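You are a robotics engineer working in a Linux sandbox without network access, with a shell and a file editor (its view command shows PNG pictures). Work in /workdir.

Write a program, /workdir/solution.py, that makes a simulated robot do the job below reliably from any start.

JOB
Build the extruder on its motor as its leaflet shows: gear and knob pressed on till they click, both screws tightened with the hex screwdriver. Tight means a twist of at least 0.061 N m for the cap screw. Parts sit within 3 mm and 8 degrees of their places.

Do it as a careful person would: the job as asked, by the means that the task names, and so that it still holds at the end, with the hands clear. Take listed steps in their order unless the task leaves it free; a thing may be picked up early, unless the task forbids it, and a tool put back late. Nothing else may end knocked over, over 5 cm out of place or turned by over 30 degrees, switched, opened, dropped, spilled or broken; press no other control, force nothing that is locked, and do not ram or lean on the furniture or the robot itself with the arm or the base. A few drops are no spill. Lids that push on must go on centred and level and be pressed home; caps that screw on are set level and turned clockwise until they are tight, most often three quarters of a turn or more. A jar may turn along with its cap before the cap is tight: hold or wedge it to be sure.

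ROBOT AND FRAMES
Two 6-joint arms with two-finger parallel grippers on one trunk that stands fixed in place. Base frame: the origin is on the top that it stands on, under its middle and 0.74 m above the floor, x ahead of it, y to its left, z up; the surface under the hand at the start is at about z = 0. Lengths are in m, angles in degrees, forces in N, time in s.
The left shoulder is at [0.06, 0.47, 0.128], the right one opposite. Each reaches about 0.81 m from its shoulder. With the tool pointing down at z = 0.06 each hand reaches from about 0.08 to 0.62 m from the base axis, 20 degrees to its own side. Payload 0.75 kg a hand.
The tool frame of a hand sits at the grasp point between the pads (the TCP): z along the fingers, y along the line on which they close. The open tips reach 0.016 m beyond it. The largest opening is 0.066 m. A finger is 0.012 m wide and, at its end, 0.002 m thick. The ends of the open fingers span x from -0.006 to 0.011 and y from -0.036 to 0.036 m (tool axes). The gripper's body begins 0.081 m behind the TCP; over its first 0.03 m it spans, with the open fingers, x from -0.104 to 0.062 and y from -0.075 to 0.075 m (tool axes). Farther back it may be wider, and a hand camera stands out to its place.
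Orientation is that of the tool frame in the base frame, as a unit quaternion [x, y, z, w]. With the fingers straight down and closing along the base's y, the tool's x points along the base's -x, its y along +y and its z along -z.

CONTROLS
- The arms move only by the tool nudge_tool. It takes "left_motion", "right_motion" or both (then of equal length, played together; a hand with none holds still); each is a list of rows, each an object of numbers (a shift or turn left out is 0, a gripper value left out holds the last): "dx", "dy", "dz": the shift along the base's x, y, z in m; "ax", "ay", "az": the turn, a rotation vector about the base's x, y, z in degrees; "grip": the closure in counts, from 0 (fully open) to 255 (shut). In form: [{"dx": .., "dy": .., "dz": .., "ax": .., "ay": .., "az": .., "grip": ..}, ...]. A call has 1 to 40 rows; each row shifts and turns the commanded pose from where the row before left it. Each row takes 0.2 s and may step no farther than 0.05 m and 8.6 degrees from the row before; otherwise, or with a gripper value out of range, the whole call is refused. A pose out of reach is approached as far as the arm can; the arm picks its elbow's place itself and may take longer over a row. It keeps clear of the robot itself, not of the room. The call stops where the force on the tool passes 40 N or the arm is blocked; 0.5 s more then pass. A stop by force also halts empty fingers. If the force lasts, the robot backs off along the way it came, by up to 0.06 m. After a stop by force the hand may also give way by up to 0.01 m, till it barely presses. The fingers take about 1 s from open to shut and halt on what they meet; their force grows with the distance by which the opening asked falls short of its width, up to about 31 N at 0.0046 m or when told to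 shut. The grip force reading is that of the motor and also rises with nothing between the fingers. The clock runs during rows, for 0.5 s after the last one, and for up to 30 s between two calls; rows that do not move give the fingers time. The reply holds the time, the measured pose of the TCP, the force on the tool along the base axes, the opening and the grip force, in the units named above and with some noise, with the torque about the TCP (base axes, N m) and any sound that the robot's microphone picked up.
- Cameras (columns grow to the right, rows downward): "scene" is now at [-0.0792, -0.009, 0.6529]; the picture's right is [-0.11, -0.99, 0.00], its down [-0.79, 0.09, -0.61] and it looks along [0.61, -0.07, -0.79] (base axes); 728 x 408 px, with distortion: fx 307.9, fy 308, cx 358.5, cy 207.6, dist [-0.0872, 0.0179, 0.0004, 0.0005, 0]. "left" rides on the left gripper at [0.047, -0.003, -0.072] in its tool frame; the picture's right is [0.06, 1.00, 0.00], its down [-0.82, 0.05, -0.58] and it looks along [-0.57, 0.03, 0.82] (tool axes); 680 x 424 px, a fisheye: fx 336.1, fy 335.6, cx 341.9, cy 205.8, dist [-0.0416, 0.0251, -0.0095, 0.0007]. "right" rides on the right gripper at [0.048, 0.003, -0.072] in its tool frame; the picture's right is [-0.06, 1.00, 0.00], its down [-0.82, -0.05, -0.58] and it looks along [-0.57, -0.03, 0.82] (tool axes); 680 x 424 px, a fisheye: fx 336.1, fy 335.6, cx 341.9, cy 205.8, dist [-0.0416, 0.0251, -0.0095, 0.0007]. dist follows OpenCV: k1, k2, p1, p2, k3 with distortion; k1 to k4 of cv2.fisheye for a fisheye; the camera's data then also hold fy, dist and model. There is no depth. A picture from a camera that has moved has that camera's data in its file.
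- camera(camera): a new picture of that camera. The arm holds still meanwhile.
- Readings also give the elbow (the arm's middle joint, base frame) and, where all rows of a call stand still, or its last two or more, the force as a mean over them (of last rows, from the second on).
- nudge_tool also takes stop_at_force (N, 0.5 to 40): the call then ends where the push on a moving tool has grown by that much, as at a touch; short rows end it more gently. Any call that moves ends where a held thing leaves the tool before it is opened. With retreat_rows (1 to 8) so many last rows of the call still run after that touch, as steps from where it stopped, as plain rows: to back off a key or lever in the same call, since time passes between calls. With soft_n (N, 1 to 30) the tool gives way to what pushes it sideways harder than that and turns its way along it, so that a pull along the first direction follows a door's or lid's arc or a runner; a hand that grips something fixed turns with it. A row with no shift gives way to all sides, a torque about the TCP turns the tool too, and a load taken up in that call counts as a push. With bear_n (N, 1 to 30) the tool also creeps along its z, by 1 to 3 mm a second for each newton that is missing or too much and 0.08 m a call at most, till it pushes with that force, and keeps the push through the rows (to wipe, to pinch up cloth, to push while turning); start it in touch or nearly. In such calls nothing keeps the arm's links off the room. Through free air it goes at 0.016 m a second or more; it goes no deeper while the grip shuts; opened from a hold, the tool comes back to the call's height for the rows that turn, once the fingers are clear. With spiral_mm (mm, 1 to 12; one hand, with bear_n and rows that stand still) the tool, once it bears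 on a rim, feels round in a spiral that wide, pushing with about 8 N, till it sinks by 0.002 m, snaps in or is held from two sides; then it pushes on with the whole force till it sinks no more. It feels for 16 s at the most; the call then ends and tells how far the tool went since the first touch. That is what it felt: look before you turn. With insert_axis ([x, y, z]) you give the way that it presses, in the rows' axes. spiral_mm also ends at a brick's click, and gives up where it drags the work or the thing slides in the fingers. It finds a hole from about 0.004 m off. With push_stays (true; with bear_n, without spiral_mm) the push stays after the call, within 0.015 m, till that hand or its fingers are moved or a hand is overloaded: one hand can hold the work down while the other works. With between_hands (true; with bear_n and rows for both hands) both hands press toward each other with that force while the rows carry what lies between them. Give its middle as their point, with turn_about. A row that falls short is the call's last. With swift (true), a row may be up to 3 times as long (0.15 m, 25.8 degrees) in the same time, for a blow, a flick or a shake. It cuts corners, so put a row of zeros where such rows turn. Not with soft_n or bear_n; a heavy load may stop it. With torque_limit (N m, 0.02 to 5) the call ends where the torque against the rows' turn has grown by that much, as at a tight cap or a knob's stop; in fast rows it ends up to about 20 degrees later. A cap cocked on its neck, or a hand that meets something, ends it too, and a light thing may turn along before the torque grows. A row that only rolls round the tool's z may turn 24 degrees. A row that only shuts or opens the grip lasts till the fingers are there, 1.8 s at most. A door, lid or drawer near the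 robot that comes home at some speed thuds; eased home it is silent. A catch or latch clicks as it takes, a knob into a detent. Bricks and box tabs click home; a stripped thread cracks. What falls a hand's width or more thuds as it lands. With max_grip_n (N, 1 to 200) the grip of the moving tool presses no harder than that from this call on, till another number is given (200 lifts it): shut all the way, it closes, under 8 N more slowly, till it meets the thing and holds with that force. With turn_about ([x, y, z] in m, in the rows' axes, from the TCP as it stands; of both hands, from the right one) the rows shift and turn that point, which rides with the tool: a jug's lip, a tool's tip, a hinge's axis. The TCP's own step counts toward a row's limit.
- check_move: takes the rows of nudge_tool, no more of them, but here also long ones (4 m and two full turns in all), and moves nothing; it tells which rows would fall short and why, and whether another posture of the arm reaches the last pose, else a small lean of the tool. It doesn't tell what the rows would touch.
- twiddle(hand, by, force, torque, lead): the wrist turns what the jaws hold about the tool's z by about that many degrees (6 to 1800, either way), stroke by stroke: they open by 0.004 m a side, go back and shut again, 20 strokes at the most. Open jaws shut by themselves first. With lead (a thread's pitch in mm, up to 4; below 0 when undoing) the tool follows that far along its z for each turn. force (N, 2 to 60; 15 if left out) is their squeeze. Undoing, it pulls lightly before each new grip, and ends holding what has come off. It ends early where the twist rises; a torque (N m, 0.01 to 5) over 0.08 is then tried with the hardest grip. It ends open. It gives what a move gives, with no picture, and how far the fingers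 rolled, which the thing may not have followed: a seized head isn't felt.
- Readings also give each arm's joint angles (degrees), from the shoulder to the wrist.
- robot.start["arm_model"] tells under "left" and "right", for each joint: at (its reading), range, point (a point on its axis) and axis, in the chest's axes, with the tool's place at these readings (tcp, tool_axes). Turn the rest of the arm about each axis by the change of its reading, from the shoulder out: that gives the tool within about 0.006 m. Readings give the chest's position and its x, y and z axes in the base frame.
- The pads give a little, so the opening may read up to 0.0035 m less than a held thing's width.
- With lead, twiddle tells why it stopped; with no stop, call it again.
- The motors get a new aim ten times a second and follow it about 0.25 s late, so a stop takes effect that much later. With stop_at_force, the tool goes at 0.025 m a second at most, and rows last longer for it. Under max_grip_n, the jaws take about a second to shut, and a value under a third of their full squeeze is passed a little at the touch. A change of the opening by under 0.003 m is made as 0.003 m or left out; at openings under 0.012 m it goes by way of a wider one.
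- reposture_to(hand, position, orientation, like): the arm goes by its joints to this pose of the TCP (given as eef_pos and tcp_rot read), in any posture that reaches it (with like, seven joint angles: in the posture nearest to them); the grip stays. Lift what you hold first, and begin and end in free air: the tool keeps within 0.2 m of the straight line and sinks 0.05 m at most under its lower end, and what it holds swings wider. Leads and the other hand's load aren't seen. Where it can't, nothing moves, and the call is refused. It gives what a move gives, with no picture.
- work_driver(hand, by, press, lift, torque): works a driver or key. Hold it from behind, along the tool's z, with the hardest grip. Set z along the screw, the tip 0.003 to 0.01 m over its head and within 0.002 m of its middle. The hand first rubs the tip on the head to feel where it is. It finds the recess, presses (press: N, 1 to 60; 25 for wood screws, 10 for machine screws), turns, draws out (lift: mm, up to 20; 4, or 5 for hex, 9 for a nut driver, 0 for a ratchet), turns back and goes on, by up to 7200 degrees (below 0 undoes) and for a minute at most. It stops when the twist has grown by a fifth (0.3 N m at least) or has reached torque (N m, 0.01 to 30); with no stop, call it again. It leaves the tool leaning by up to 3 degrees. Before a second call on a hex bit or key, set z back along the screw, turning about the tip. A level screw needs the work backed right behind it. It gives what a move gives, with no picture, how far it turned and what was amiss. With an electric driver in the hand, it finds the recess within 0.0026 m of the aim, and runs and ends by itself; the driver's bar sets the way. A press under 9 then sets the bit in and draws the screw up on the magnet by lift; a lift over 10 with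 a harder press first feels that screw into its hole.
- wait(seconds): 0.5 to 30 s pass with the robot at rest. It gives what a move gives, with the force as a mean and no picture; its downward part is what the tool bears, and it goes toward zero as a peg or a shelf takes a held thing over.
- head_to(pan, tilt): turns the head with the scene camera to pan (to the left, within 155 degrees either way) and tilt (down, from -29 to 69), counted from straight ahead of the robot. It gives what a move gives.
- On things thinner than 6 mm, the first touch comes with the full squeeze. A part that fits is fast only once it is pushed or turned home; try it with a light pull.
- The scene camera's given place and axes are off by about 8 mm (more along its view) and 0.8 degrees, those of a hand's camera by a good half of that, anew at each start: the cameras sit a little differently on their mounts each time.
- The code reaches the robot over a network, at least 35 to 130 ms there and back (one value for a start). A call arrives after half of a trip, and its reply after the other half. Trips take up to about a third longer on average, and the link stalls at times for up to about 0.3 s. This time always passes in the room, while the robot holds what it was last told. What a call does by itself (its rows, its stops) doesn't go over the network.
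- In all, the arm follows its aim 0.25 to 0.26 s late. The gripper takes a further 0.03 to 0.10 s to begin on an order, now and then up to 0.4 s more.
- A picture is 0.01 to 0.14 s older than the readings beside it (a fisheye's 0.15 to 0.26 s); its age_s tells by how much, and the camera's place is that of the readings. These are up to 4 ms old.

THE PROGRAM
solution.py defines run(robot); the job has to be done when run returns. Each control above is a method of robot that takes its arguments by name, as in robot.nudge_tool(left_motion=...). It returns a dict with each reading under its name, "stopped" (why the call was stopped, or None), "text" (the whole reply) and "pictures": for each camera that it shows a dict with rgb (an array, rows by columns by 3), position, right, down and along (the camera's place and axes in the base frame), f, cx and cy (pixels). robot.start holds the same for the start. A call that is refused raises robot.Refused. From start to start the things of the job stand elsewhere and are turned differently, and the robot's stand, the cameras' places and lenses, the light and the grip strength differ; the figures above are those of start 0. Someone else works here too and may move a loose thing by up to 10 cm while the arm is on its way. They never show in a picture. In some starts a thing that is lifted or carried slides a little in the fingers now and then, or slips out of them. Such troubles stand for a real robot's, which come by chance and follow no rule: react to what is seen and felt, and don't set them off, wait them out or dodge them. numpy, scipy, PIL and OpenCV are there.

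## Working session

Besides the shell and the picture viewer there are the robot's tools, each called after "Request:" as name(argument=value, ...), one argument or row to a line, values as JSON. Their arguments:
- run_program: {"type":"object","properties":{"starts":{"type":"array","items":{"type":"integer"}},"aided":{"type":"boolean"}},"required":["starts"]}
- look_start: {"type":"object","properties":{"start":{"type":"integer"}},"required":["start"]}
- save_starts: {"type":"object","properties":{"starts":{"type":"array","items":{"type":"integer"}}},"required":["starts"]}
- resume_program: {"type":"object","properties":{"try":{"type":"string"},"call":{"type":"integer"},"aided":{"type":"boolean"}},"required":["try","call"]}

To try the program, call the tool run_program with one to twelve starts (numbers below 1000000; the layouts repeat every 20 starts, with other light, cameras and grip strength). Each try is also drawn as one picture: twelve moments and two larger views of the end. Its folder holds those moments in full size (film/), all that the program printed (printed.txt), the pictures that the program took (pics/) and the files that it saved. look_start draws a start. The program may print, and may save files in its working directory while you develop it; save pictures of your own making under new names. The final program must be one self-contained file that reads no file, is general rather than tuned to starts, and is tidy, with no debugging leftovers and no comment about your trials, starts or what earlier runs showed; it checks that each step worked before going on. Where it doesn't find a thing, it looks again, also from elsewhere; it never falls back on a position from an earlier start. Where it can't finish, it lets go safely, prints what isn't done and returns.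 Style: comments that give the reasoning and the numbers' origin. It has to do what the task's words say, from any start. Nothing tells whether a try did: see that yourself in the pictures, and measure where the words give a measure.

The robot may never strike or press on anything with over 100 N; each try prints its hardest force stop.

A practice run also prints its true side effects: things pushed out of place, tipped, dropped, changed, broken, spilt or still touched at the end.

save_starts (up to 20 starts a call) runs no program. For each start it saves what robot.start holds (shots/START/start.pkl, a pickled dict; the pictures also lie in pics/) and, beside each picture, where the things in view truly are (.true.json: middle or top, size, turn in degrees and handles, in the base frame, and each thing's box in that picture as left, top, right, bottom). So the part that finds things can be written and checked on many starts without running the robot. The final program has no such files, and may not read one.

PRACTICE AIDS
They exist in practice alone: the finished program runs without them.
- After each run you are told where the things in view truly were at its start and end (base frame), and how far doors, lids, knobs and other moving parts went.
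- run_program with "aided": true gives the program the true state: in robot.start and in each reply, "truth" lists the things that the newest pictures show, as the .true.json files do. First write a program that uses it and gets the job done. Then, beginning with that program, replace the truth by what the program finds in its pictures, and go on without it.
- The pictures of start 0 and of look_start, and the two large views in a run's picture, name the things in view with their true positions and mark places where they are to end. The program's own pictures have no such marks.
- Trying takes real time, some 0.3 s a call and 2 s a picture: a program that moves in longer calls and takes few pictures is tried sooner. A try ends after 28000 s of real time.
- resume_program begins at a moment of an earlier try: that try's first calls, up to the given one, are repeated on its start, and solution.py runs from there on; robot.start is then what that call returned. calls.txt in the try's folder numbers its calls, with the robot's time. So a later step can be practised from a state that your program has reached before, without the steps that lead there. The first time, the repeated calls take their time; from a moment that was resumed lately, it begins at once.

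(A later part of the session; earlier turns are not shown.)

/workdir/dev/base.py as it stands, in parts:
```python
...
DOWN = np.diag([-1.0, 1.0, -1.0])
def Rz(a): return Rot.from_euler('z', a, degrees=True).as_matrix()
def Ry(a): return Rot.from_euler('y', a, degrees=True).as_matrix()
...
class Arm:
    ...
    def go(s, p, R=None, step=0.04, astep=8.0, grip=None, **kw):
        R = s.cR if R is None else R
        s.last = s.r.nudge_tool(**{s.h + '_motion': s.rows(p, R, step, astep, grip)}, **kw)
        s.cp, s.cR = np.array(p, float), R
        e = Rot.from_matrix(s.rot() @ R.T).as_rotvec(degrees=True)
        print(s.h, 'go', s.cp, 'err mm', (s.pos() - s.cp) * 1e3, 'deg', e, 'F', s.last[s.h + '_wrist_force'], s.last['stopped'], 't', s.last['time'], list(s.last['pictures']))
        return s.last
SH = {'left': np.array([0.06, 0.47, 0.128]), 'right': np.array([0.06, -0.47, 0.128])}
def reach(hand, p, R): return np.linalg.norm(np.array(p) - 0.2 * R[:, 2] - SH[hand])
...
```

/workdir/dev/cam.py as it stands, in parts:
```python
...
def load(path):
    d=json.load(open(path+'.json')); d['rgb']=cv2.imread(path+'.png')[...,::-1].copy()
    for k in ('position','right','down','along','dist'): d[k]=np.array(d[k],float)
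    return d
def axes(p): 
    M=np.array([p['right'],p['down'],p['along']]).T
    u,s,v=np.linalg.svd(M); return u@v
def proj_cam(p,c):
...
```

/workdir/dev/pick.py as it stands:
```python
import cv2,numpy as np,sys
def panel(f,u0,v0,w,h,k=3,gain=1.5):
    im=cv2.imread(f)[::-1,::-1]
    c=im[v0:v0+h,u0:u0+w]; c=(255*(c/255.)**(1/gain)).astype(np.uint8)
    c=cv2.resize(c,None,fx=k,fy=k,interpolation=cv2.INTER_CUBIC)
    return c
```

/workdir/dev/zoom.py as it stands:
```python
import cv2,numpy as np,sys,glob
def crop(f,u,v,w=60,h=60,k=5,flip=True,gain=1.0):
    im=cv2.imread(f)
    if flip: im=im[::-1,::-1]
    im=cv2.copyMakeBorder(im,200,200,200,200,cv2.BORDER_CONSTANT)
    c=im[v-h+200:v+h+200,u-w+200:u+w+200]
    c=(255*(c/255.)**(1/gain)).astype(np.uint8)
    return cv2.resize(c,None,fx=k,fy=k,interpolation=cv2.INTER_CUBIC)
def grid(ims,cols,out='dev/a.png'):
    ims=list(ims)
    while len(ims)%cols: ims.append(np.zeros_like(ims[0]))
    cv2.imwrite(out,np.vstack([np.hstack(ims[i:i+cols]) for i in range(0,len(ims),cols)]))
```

View /workdir/dev/a.png

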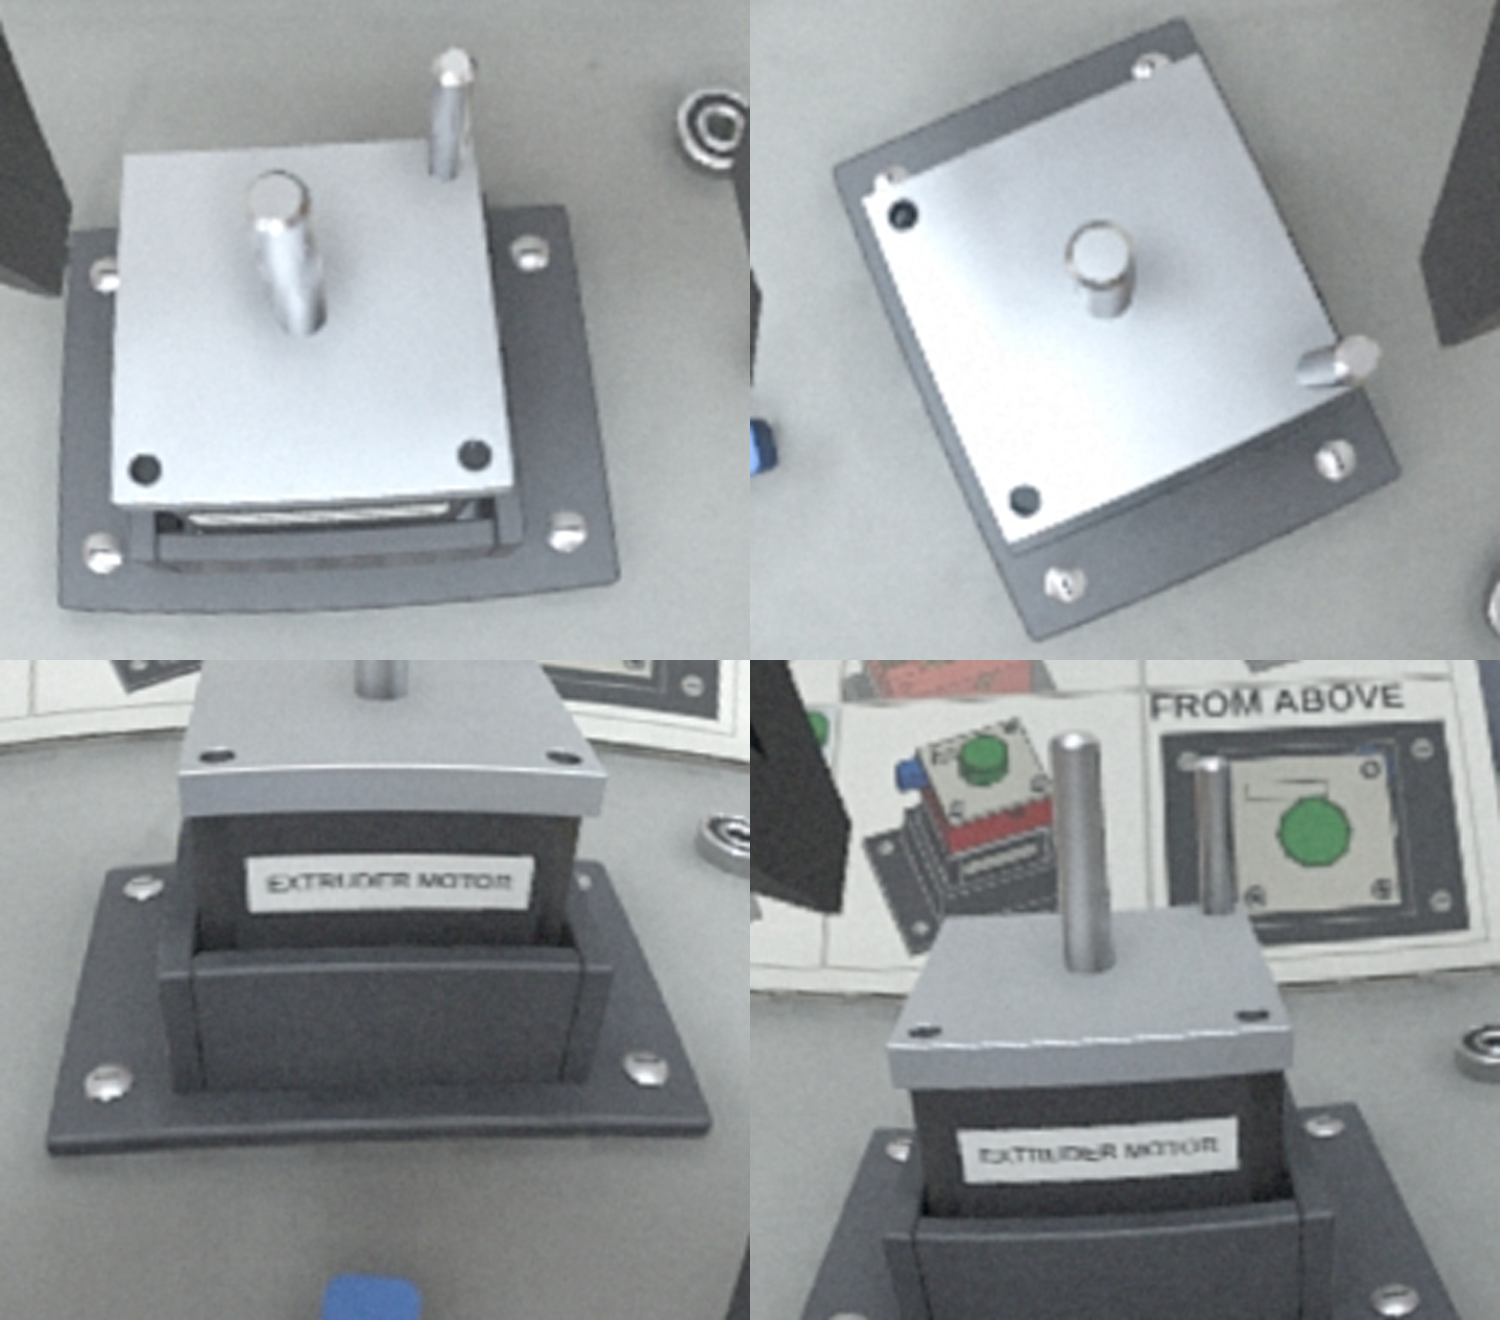

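```bash
cd /workdir; cat > dev/ba0.py <<'E'
import sys; sys.path.insert(0,'dev')
from cam import *
from scipy.optimize import least_squares
from scipy.spatial.transform import Rotation as Rot
np.set_printoptions(precision=2,suppress=True)
a='runs/004_start0/pics/'; b='runs/005_start0/pics/'
V=[(a+'082_right',(200,190),(0,0),{('t',1,1):(125,155),('t',-1,1):(112,500),('t',-1,-1):(513,485),('h',-1,1):(145,469),('h',-1,-1):(475,455),('b',1,-1):(566,206),('b',-1,-1):(619,580),('b',-1,1):(59,607),('s',1,-1):(529,252),('s',-1,-1):(567,531),('s',-1,1):(102,552),('s',1,1):(106,274),('S',0,0):(277,197),('P',1,-1):(455,62)}),
(a+'101_right',(220,160),(750,0),{('t',-1,1):(864,199),('t',1,1):(1199,54),('t',-1,-1):(1008,548),('h',-1,1):(903,215),('h',-1,-1):(1025,500),('b',-1,1):(835,170),('b',1,1):(1183,18),('b',1,-1):(1401,475),('b',-1,-1):(1034,641),('s',-1,-1):(1065,583),('s',1,-1):(1335,459),('S',0,0):(1100,254),('P',1,-1):(1359,357)}),
(a+'107_right',(210,0),(0,660),{('t',-1,1):(181,773),('t',-1,-1):(606,773),('u',-1,1):(182,815),('u',-1,-1):(602,816),('h',-1,1):(217,756),('h',-1,-1):(565,758),('c',-1,1):(160,972),('c',-1,-1):(612,969),('b',-1,1):(49,1137),('b',-1,-1):(711,1122),('b',1,1):(106,869),('s',-1,1):(108,1082),('s',-1,-1):(646,1068),('s',1,1):(143,886)}),
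(b+'084_right',(190,204),(750,660),{('t',-1,1):(889,1046),('t',-1,-1):(1293,1029),('t',1,1):(947,918),('t',1,-1):(1246,908),('h',-1,1):(925,1031),('h',-1,-1):(1252,1016),('S',0,0):(1074,738),('P',1,-1):(1212,762),('c',-1,1):(885,1239),('c',-1,-1):(1333,1212),('b',1,1):(873,1130),('b',1,-1):(1358,1103),('s',1,-1):(1324,1125),('s',-1,-1):(1394,1300)})]
names=['zt','h','bx','by','sx','sy','zs','zS','p','zP','zu','c','zc']; x0=[53,24,43,53,34,44,5,95,24,85,46,36,26]
def pt(k,q):
    t,i,j=k; q=dict(zip(names,q))
    return np.array({'t':(29.6*i,29.6*j,q['zt']),'h':(q['h']*i,q['h']*j,q['zt']),'b':(q['bx']*i,q['by']*j,4),'s':(q['sx']*i,q['sy']*j,q['zs']),'S':(0,0,q['zS']),'P':(q['p']*i,q['p']*j,q['zP']),'u':(29.6*i,29.6*j,q['zu']),'c':(q['c']*i,q['c']*j,q['zc'])}[t])/1e3
P=[load(v[0]) for v in V]; M=np.array([0.285,-0.08,0])
def res(x):
    r=[]
    for n,(f,o,g,d) in enumerate(V):
        p=P[n]; e=x[13+6*n:19+6*n]; R=Rot.from_rotvec(e[3:],degrees=True).as_matrix()@axes(p); c=p['position']+e[:3]/1e3-M
        for k,uv in d.items():
            u=np.array([679,423])-(np.array(o)+(np.array(uv)-g+0.5)/3-0.5)
            r+=list(proj_cam(p,(pt(k,x[:13])-c)@R)-u)
    return np.array(r)
s=least_squares(res,np.r_[x0,np.zeros(24)])
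print(dict(zip(names,s.x[:13].round(2)))); print(s.x[13:].reshape(-1,6)); print(np.std(s.fun),np.abs(s.fun).max())
E
python3 dev/ba0.py
python3 -c "
import sys; sys.path.insert(0,'dev')
from pick import *
from zoom import grid
a='runs/004_start0/pics/'; b='runs/005_start0/pics/'
grid([panel(a+'029_left.png',265,188,190,190,4),panel(a+'034_left.png',245,188,190,190,4),panel(a+'039_left.png',237,200,190,190,4),panel(a+'048_left.png',250,170,190,190,4)],2)
"
```

```text
{'zt': np.float64(61.61), 'h': np.float64(24.49), 'bx': np.float64(42.87), 'by': np.float64(56.51), 'sx': np.float64(31.32), 'sy': np.float64(46.74), 'zs': np.float64(5.6), 'zS': np.float64(101.41), 'p': np.float64(24.32), 'zP': np.float64(91.91), 'zu': np.float64(54.72), 'c': np.float64(34.67), 'zc': np.float64(29.97)}
[[-1.29 -4.    8.96 -0.81  1.97 -0.8 ]
 [ 0.26 -3.69 10.51 -0.67  1.97 -0.74]
 [-4.86 -1.93  5.83 -1.31  1.58 -1.12]
 [-0.8  -4.29  7.71 -0.24  0.21 -2.49]]
0.45945181297281396 1.719950594997215
```

View /workdir/dev/a.png

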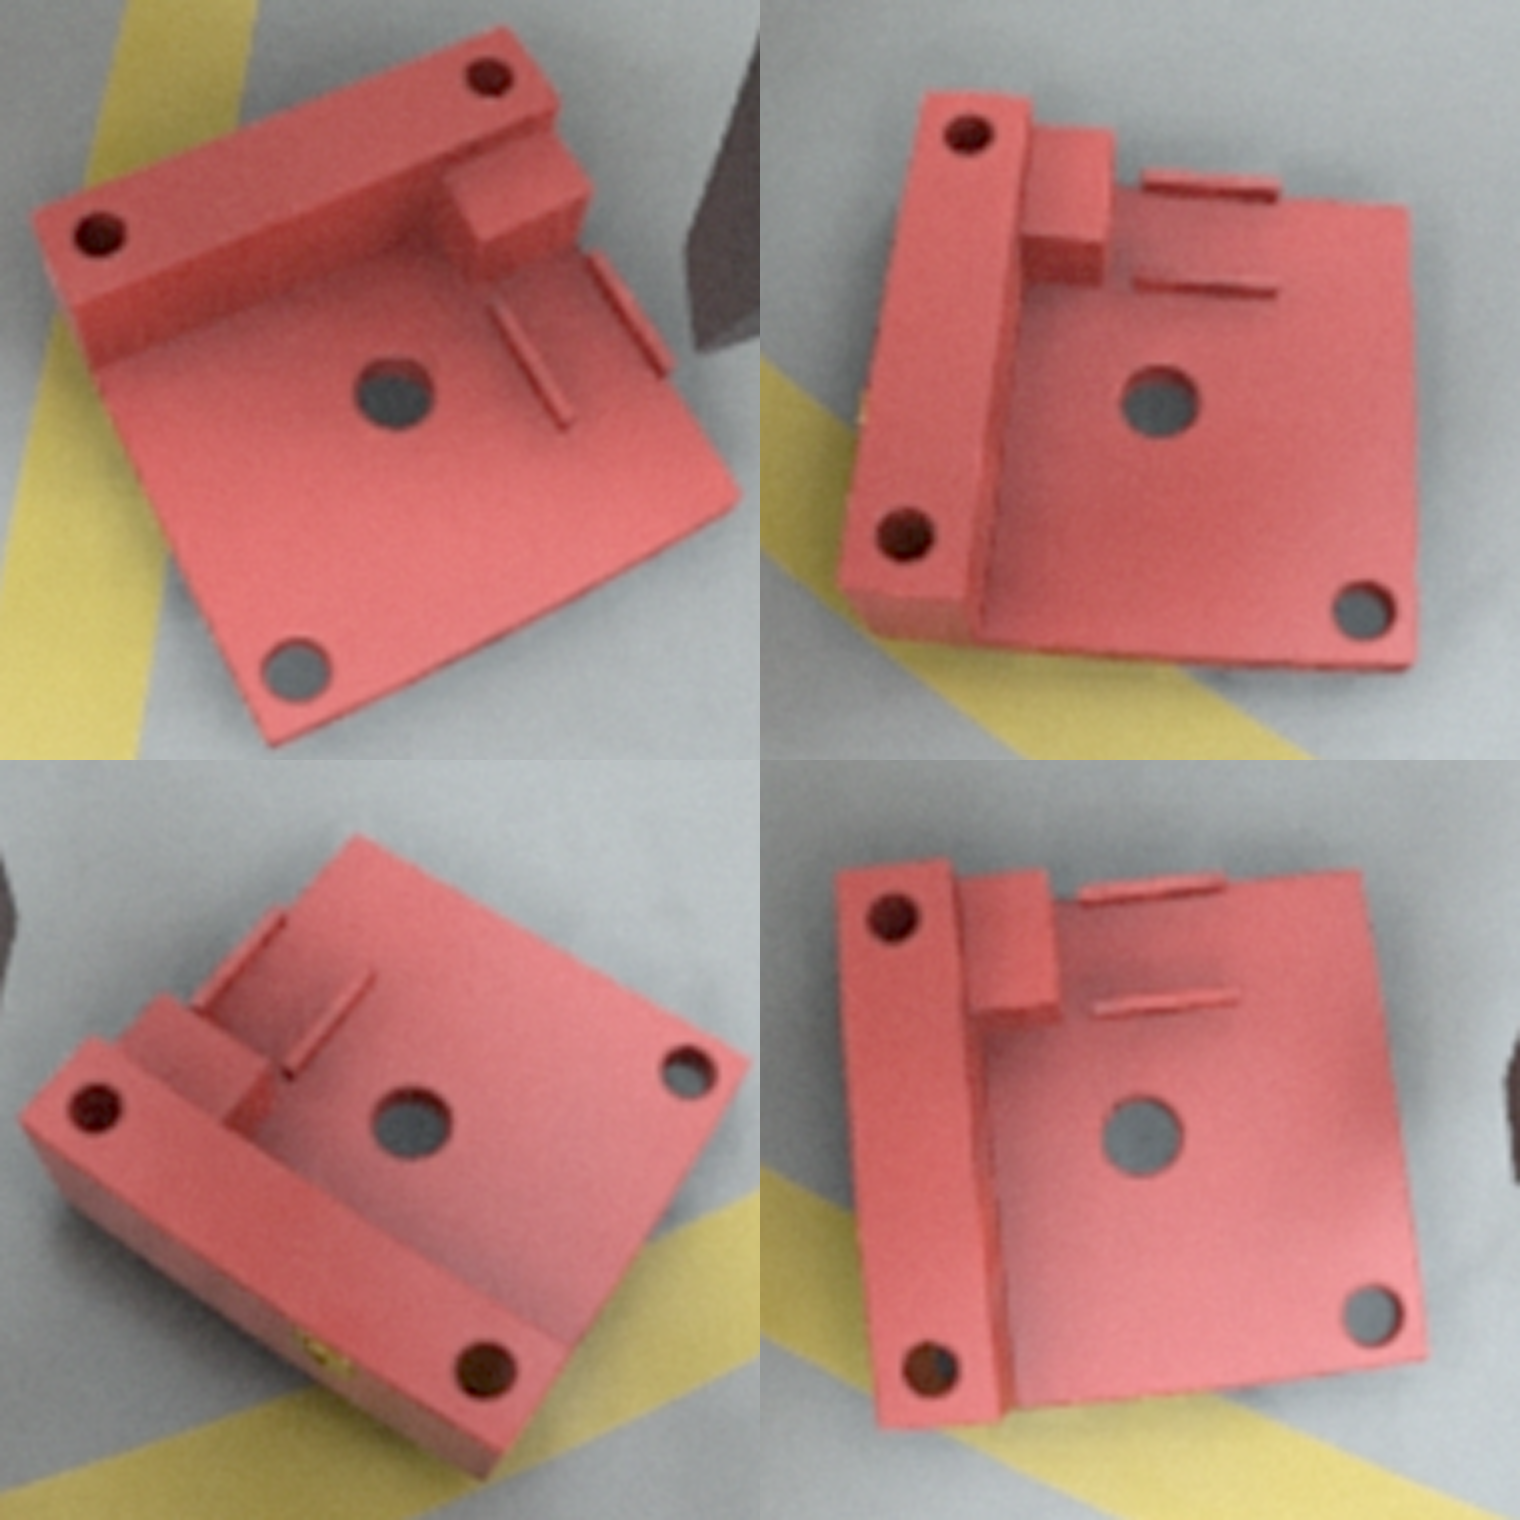

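```bash
cd /workdir; cat > dev/ba1.py <<'E'
import sys; sys.path.insert(0,'dev')
from cam import *
from scipy.optimize import least_squares
from scipy.spatial.transform import Rotation as Rot
np.set_printoptions(precision=2,suppress=True)
def ba(V,x0,pt,M,yaw,k):
    names=list(x0); n0=len(names); P=[load(v[0]) for v in V]; Ry=Rot.from_euler('z',yaw,degrees=True).as_matrix()
    def res(x):
        r=[]; q=dict(zip(names,x))
        for n,(f,o,g,d) in enumerate(V):
            p=P[n]; e=x[n0+6*n:n0+6+6*n]; R=Rot.from_rotvec(e[3:],degrees=True).as_matrix()@axes(p); c=p['position']+e[:3]/1e3-M
            for kk,uv in d.items():
                u=np.array([679,423])-(np.array(o)+(np.array(uv)-g+0.5)/k-0.5)
                r+=list(proj_cam(p,(Ry@np.array(pt(q)[kk])/1e3-c)@R)-u)
            r+=list(e*0.01)
        return np.array(r)
    s=least_squares(res,np.r_[list(x0.values()),np.zeros(6*len(V))])
    print(dict(zip(names,map(float,s.x[:n0].round(2))))); print(s.x[n0:].reshape(-1,6)); print(np.std(s.fun),np.abs(s.fun).max())
a='runs/004_start0/pics/'; b='runs/005_start0/pics/'
if __name__=='__main__':
  V=[(a+'029_left',(265,188),(0,0),dict(om=(30,215),op=(510,27),ip=(559,100),im=(76,306),pp=(741,492),pm=(273,745),c=(395,393),pin=(297,669),sm=(100,235),sp=(490,77),bp=(593,186),b0=(480,239),ri0=(497,306),ri1=(567,421),ro0=(593,256),ro1=(668,367))),
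  (a+'034_left',(245,188),(760,0),dict(op=(926,93),ip=(1031,95),om=(838,584),im=(966,598),pp=(1410,208),pm=(1418,660),c=(1160,401),pin=(1364,609),sp=(968,134),sm=(905,534),bp=(1114,130),b0=(1106,237),ro0=(1143,176),ro1=(1281,182),ri0=(1132,277),ri1=(1278,286))),
  (a+'039_left',(237,200),(0,760),dict(op=(20,1115),ip=(93,1038),im=(575,1345),pp=(357,833),pm=(751,1061),c=(412,1123),pin=(689,1072),sp=(95,1108),sm=(485,1369),bp=(165,994),b0=(272,1061),ro0=(190,1003),ro1=(275,912),ri0=(279,1064),ri1=(368,968))),
  (a+'048_left',(250,170),(760,760),dict(op=(835,873),ip=(950,858),om=(878,1428),im=(1004,1418),pp=(1361,870),pm=(1428,1357),c=(1142,1136),pin=(1372,1314),sp=(893,917),sm=(931,1369),bp=(1047,869),b0=(1057,1002),ro0=(1079,891),ro1=(1226,880),ri0=(1093,1006),ri1=(1240,995)))]
  H=29.6
  def pt(q):
    w=q['zw'];t=3.5
    return dict(om=(-H,-H,w),op=(-H,H,w),ip=(q['xi'],H,w),im=(q['xi'],-H,w),pp=(H,H,t),pm=(H,-H,t),c=(0,0,t),pin=(q['h'],-q['h'],t),sm=(-q['h2'],-q['h2'],w),sp=(-q['h2'],q['h2'],w),bp=(q['xb'],q['yb1'],q['zb']),b0=(q['xb'],q['yb'],q['zb']),ri0=(q['r0'],q['yi'],q['zr']),ri1=(q['r1'],q['yi'],q['zr']),ro0=(q['r0'],q['yo'],q['zr']),ro1=(q['r1'],q['yo'],q['zr']))
  ba(V,dict(zw=22,xi=-18,h=24,h2=24,xb=-9,yb1=29,yb=15,zb=15,r0=-6,r1=10,yi=15,yo=29,zr=6),pt,np.array([0.194,0.198,0]),212,4)
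E
python3 dev/ba1.py
python3 -c "
import sys; sys.path.insert(0,'dev')
from pick import *
from zoom import grid
a='runs/004_start0/pics/'; b='runs/005_start0/pics/'
import glob
fs=[f for f in sorted(glob.glob(a+'*.png')) if '000' not in f[-16:]]
print(fs[11:16],fs[21:26])
grid([panel(fs[11],255,190,190,190,4,1),panel(fs[13],245,190,190,190,4,1),panel(fs[22],215,190,190,190,4),panel(fs[23],215,190,190,190,4)],2)
"
```

```text
{'zw': 20.45, 'xi': -17.34, 'h': 23.62, 'h2': 23.88, 'xb': -7.55, 'yb1': 28.4, 'yb': 13.52, 'zb': 16.93, 'r0': -3.88, 'r1': 12.84, 'yi': 15.11, 'yo': 29.12, 'zr': 6.5}
[[-3.84  2.76  8.51 -1.58  1.29  2.27]
 [-6.33  7.79  5.62 -0.5  -0.34  2.62]
 [ 1.11 10.13  6.61 -0.25 -0.25  2.83]
 [-3.68  6.85  8.37 -0.79 -1.09  2.7 ]]
0.478514715305807 1.5843016249584707
['runs/004_start0/pics/054_left.png', 'runs/004_start0/pics/059_left.png', 'runs/004_start0/pics/064_left.png', 'runs/004_start0/pics/069_left.png', 'runs/004_start0/pics/074_left.png'] ['runs/004_start0/pics/107_right.png', 'runs/004_start0/pics/112_right.png', 'runs/004_start0/pics/117_right.png', 'runs/004_start0/pics/122_right.png', 'runs/004_start0/pics/126_right.png']
```

View /workdir/dev/a.png

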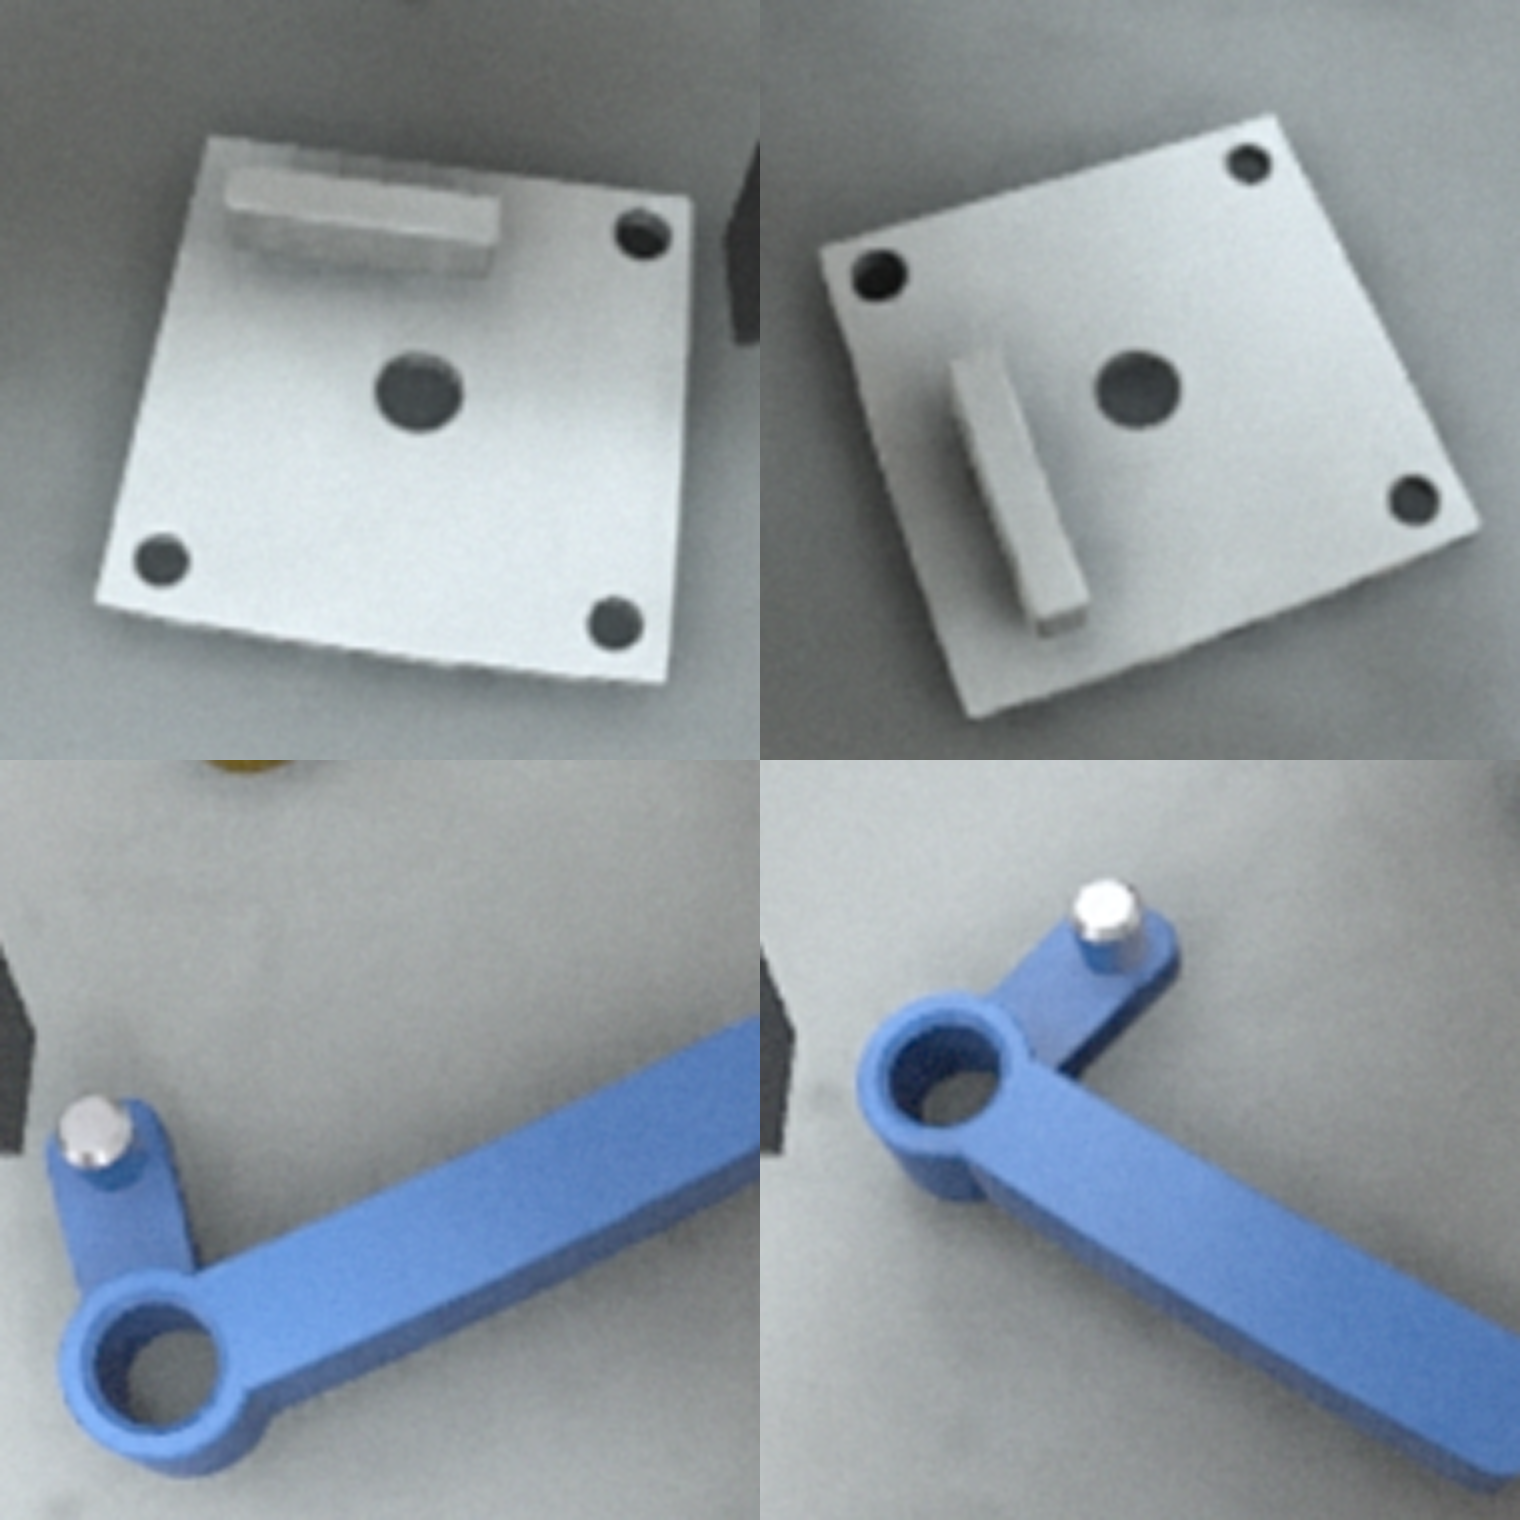

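```bash
cd /workdir; cat >> dev/base.py <<'E'
def fk(hand, th):
    az, a, b, r, p, w = th
    R1 = Rz(az); R2 = R1 @ Ry(a); R3 = R2 @ Ry(b); R = R3 @ Rz(r) @ Ry(p) @ Rz(w)
    return SH[hand] + R2 @ [0.06, 0, 0.3] + R3 @ [0, 0, 0.3] + 0.1997 * R[:, 2], R
def ik(hand, pos, R):
    d = np.array(pos) - 0.1997 * R[:, 2] - SH[hand]
    az = np.degrees(np.arctan2(d[1], d[0])); h = np.hypot(d[0], d[1]); D = np.linalg.norm(d)
    l1, l2 = np.hypot(0.06, 0.3), 0.3
    bend = np.arccos(np.clip((D * D - l1 * l1 - l2 * l2) / (2 * l1 * l2), -1, 1))
    up = np.arctan2(h, d[2]) - np.arctan2(l2 * np.sin(bend), l1 + l2 * np.cos(bend))
    k = np.degrees(np.arctan2(0.06, 0.3))
    a, b = np.degrees(up) - k, np.degrees(bend) + k
    r, p, w = Rot.from_matrix((Rz(az) @ Ry(a + b)).T @ R).as_euler('ZYZ', degrees=True)
    return np.array([az, a, b, r, p, w])
class Rec:
    def __init__(s, robot): s.r, s.log = robot, []; s.start = robot.start; s.Refused = robot.Refused
    def __getattr__(s, n):
        def f(**kw):
            r = getattr(s.r, n)(**kw); s.log.append((n, kw, r)); return r
        return f
    def save(s): pickle.dump((s.start, s.log), open('log.pkl', 'wb'))
E
cat dev/base.py > solution.py; cat >> solution.py <<'E'
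import time
def run(robot0):
    robot = Rec(robot0)
    L, R = Arm(robot, 'left'), Arm(robot, 'right')
    sc = [t['centre'] for t in robot.start['truth'] if t['name'] == 'hex screwdriver'][0]
    M = np.array([round((sc[0] - 0.058 - 0.035) / 0.05) * 0.05 + 0.035, round((sc[1] + 0.251 - 0.02) / 0.05) * 0.05 + 0.02, 0.06])
    print('motor', M)
    rng = np.random.default_rng(0)
    home = {'left': [0.2, 0.33, 0.3], 'right': [0.2, -0.33, 0.3]}
    L.go(home['left'], DOWN); R.go(home['right'], DOWN)
    t0 = time.time()
    for A, s in ((R, 1), (L, -1)):
        for (dx, dy, z, yaw, pitch) in ((-0.03, -0.02, 0.2, 0, 0), (0, -0.02, 0.14, 90, 0), (0, -0.1, 0.14, 90, -20), (-0.08, -0.08, 0.13, 45, -25), (-0.12, 0, 0.13, 0, -25), (-0.15, -0.15, 0.2, 45, -15),
                                    (0.03, -0.06, 0.16, 140, 0), (0.0, -0.2, 0.22, 90, -10), (0.0, -0.02, 0.2, -60, 0), (0.0, -0.02, 0.14, 20, 0)):
            p = np.array([M[0] + dx, M[1] + s * dy, z]); Rm = Rz(s * yaw) @ Ry(pitch) @ DOWN
            while reach(A.h, p, Rm) > 0.595: p[:2] += 0.01 * (SH[A.h][:2] - p[:2]) / np.linalg.norm(SH[A.h][:2] - p[:2])
            A.go(p, Rm)
            robot.camera(camera=A.h)
        # small steps
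        p0, R0 = A.cp.copy(), A.cR.copy()
        p0[:2] += 0.025 * (SH[A.h][:2] - p0[:2]) / np.linalg.norm(SH[A.h][:2] - p0[:2])
        A.go(p0, R0)
        if A is R:
            for ax in range(3):
                for d in [2] * 5 + [-2] * 10 + [2] * 5:
                    A.go(A.cp + np.eye(3)[ax] * d / 1e3)
            for _ in range(3): robot.wait(seconds=1.0)
            for i in range(20):
                A.go(p0 + rng.normal(size=3) * 0.004, Rot.from_rotvec(rng.normal(size=3) * 1.0, degrees=True).as_matrix() @ R0)
                if i % 4 == 0: robot.camera(camera=A.h)
        A.go(A.cp + [0, 0, 0.08])
        A.go(home[A.h], DOWN)
    print('real', time.time() - t0)
    robot.save()
E
```

```text
(no output)
```

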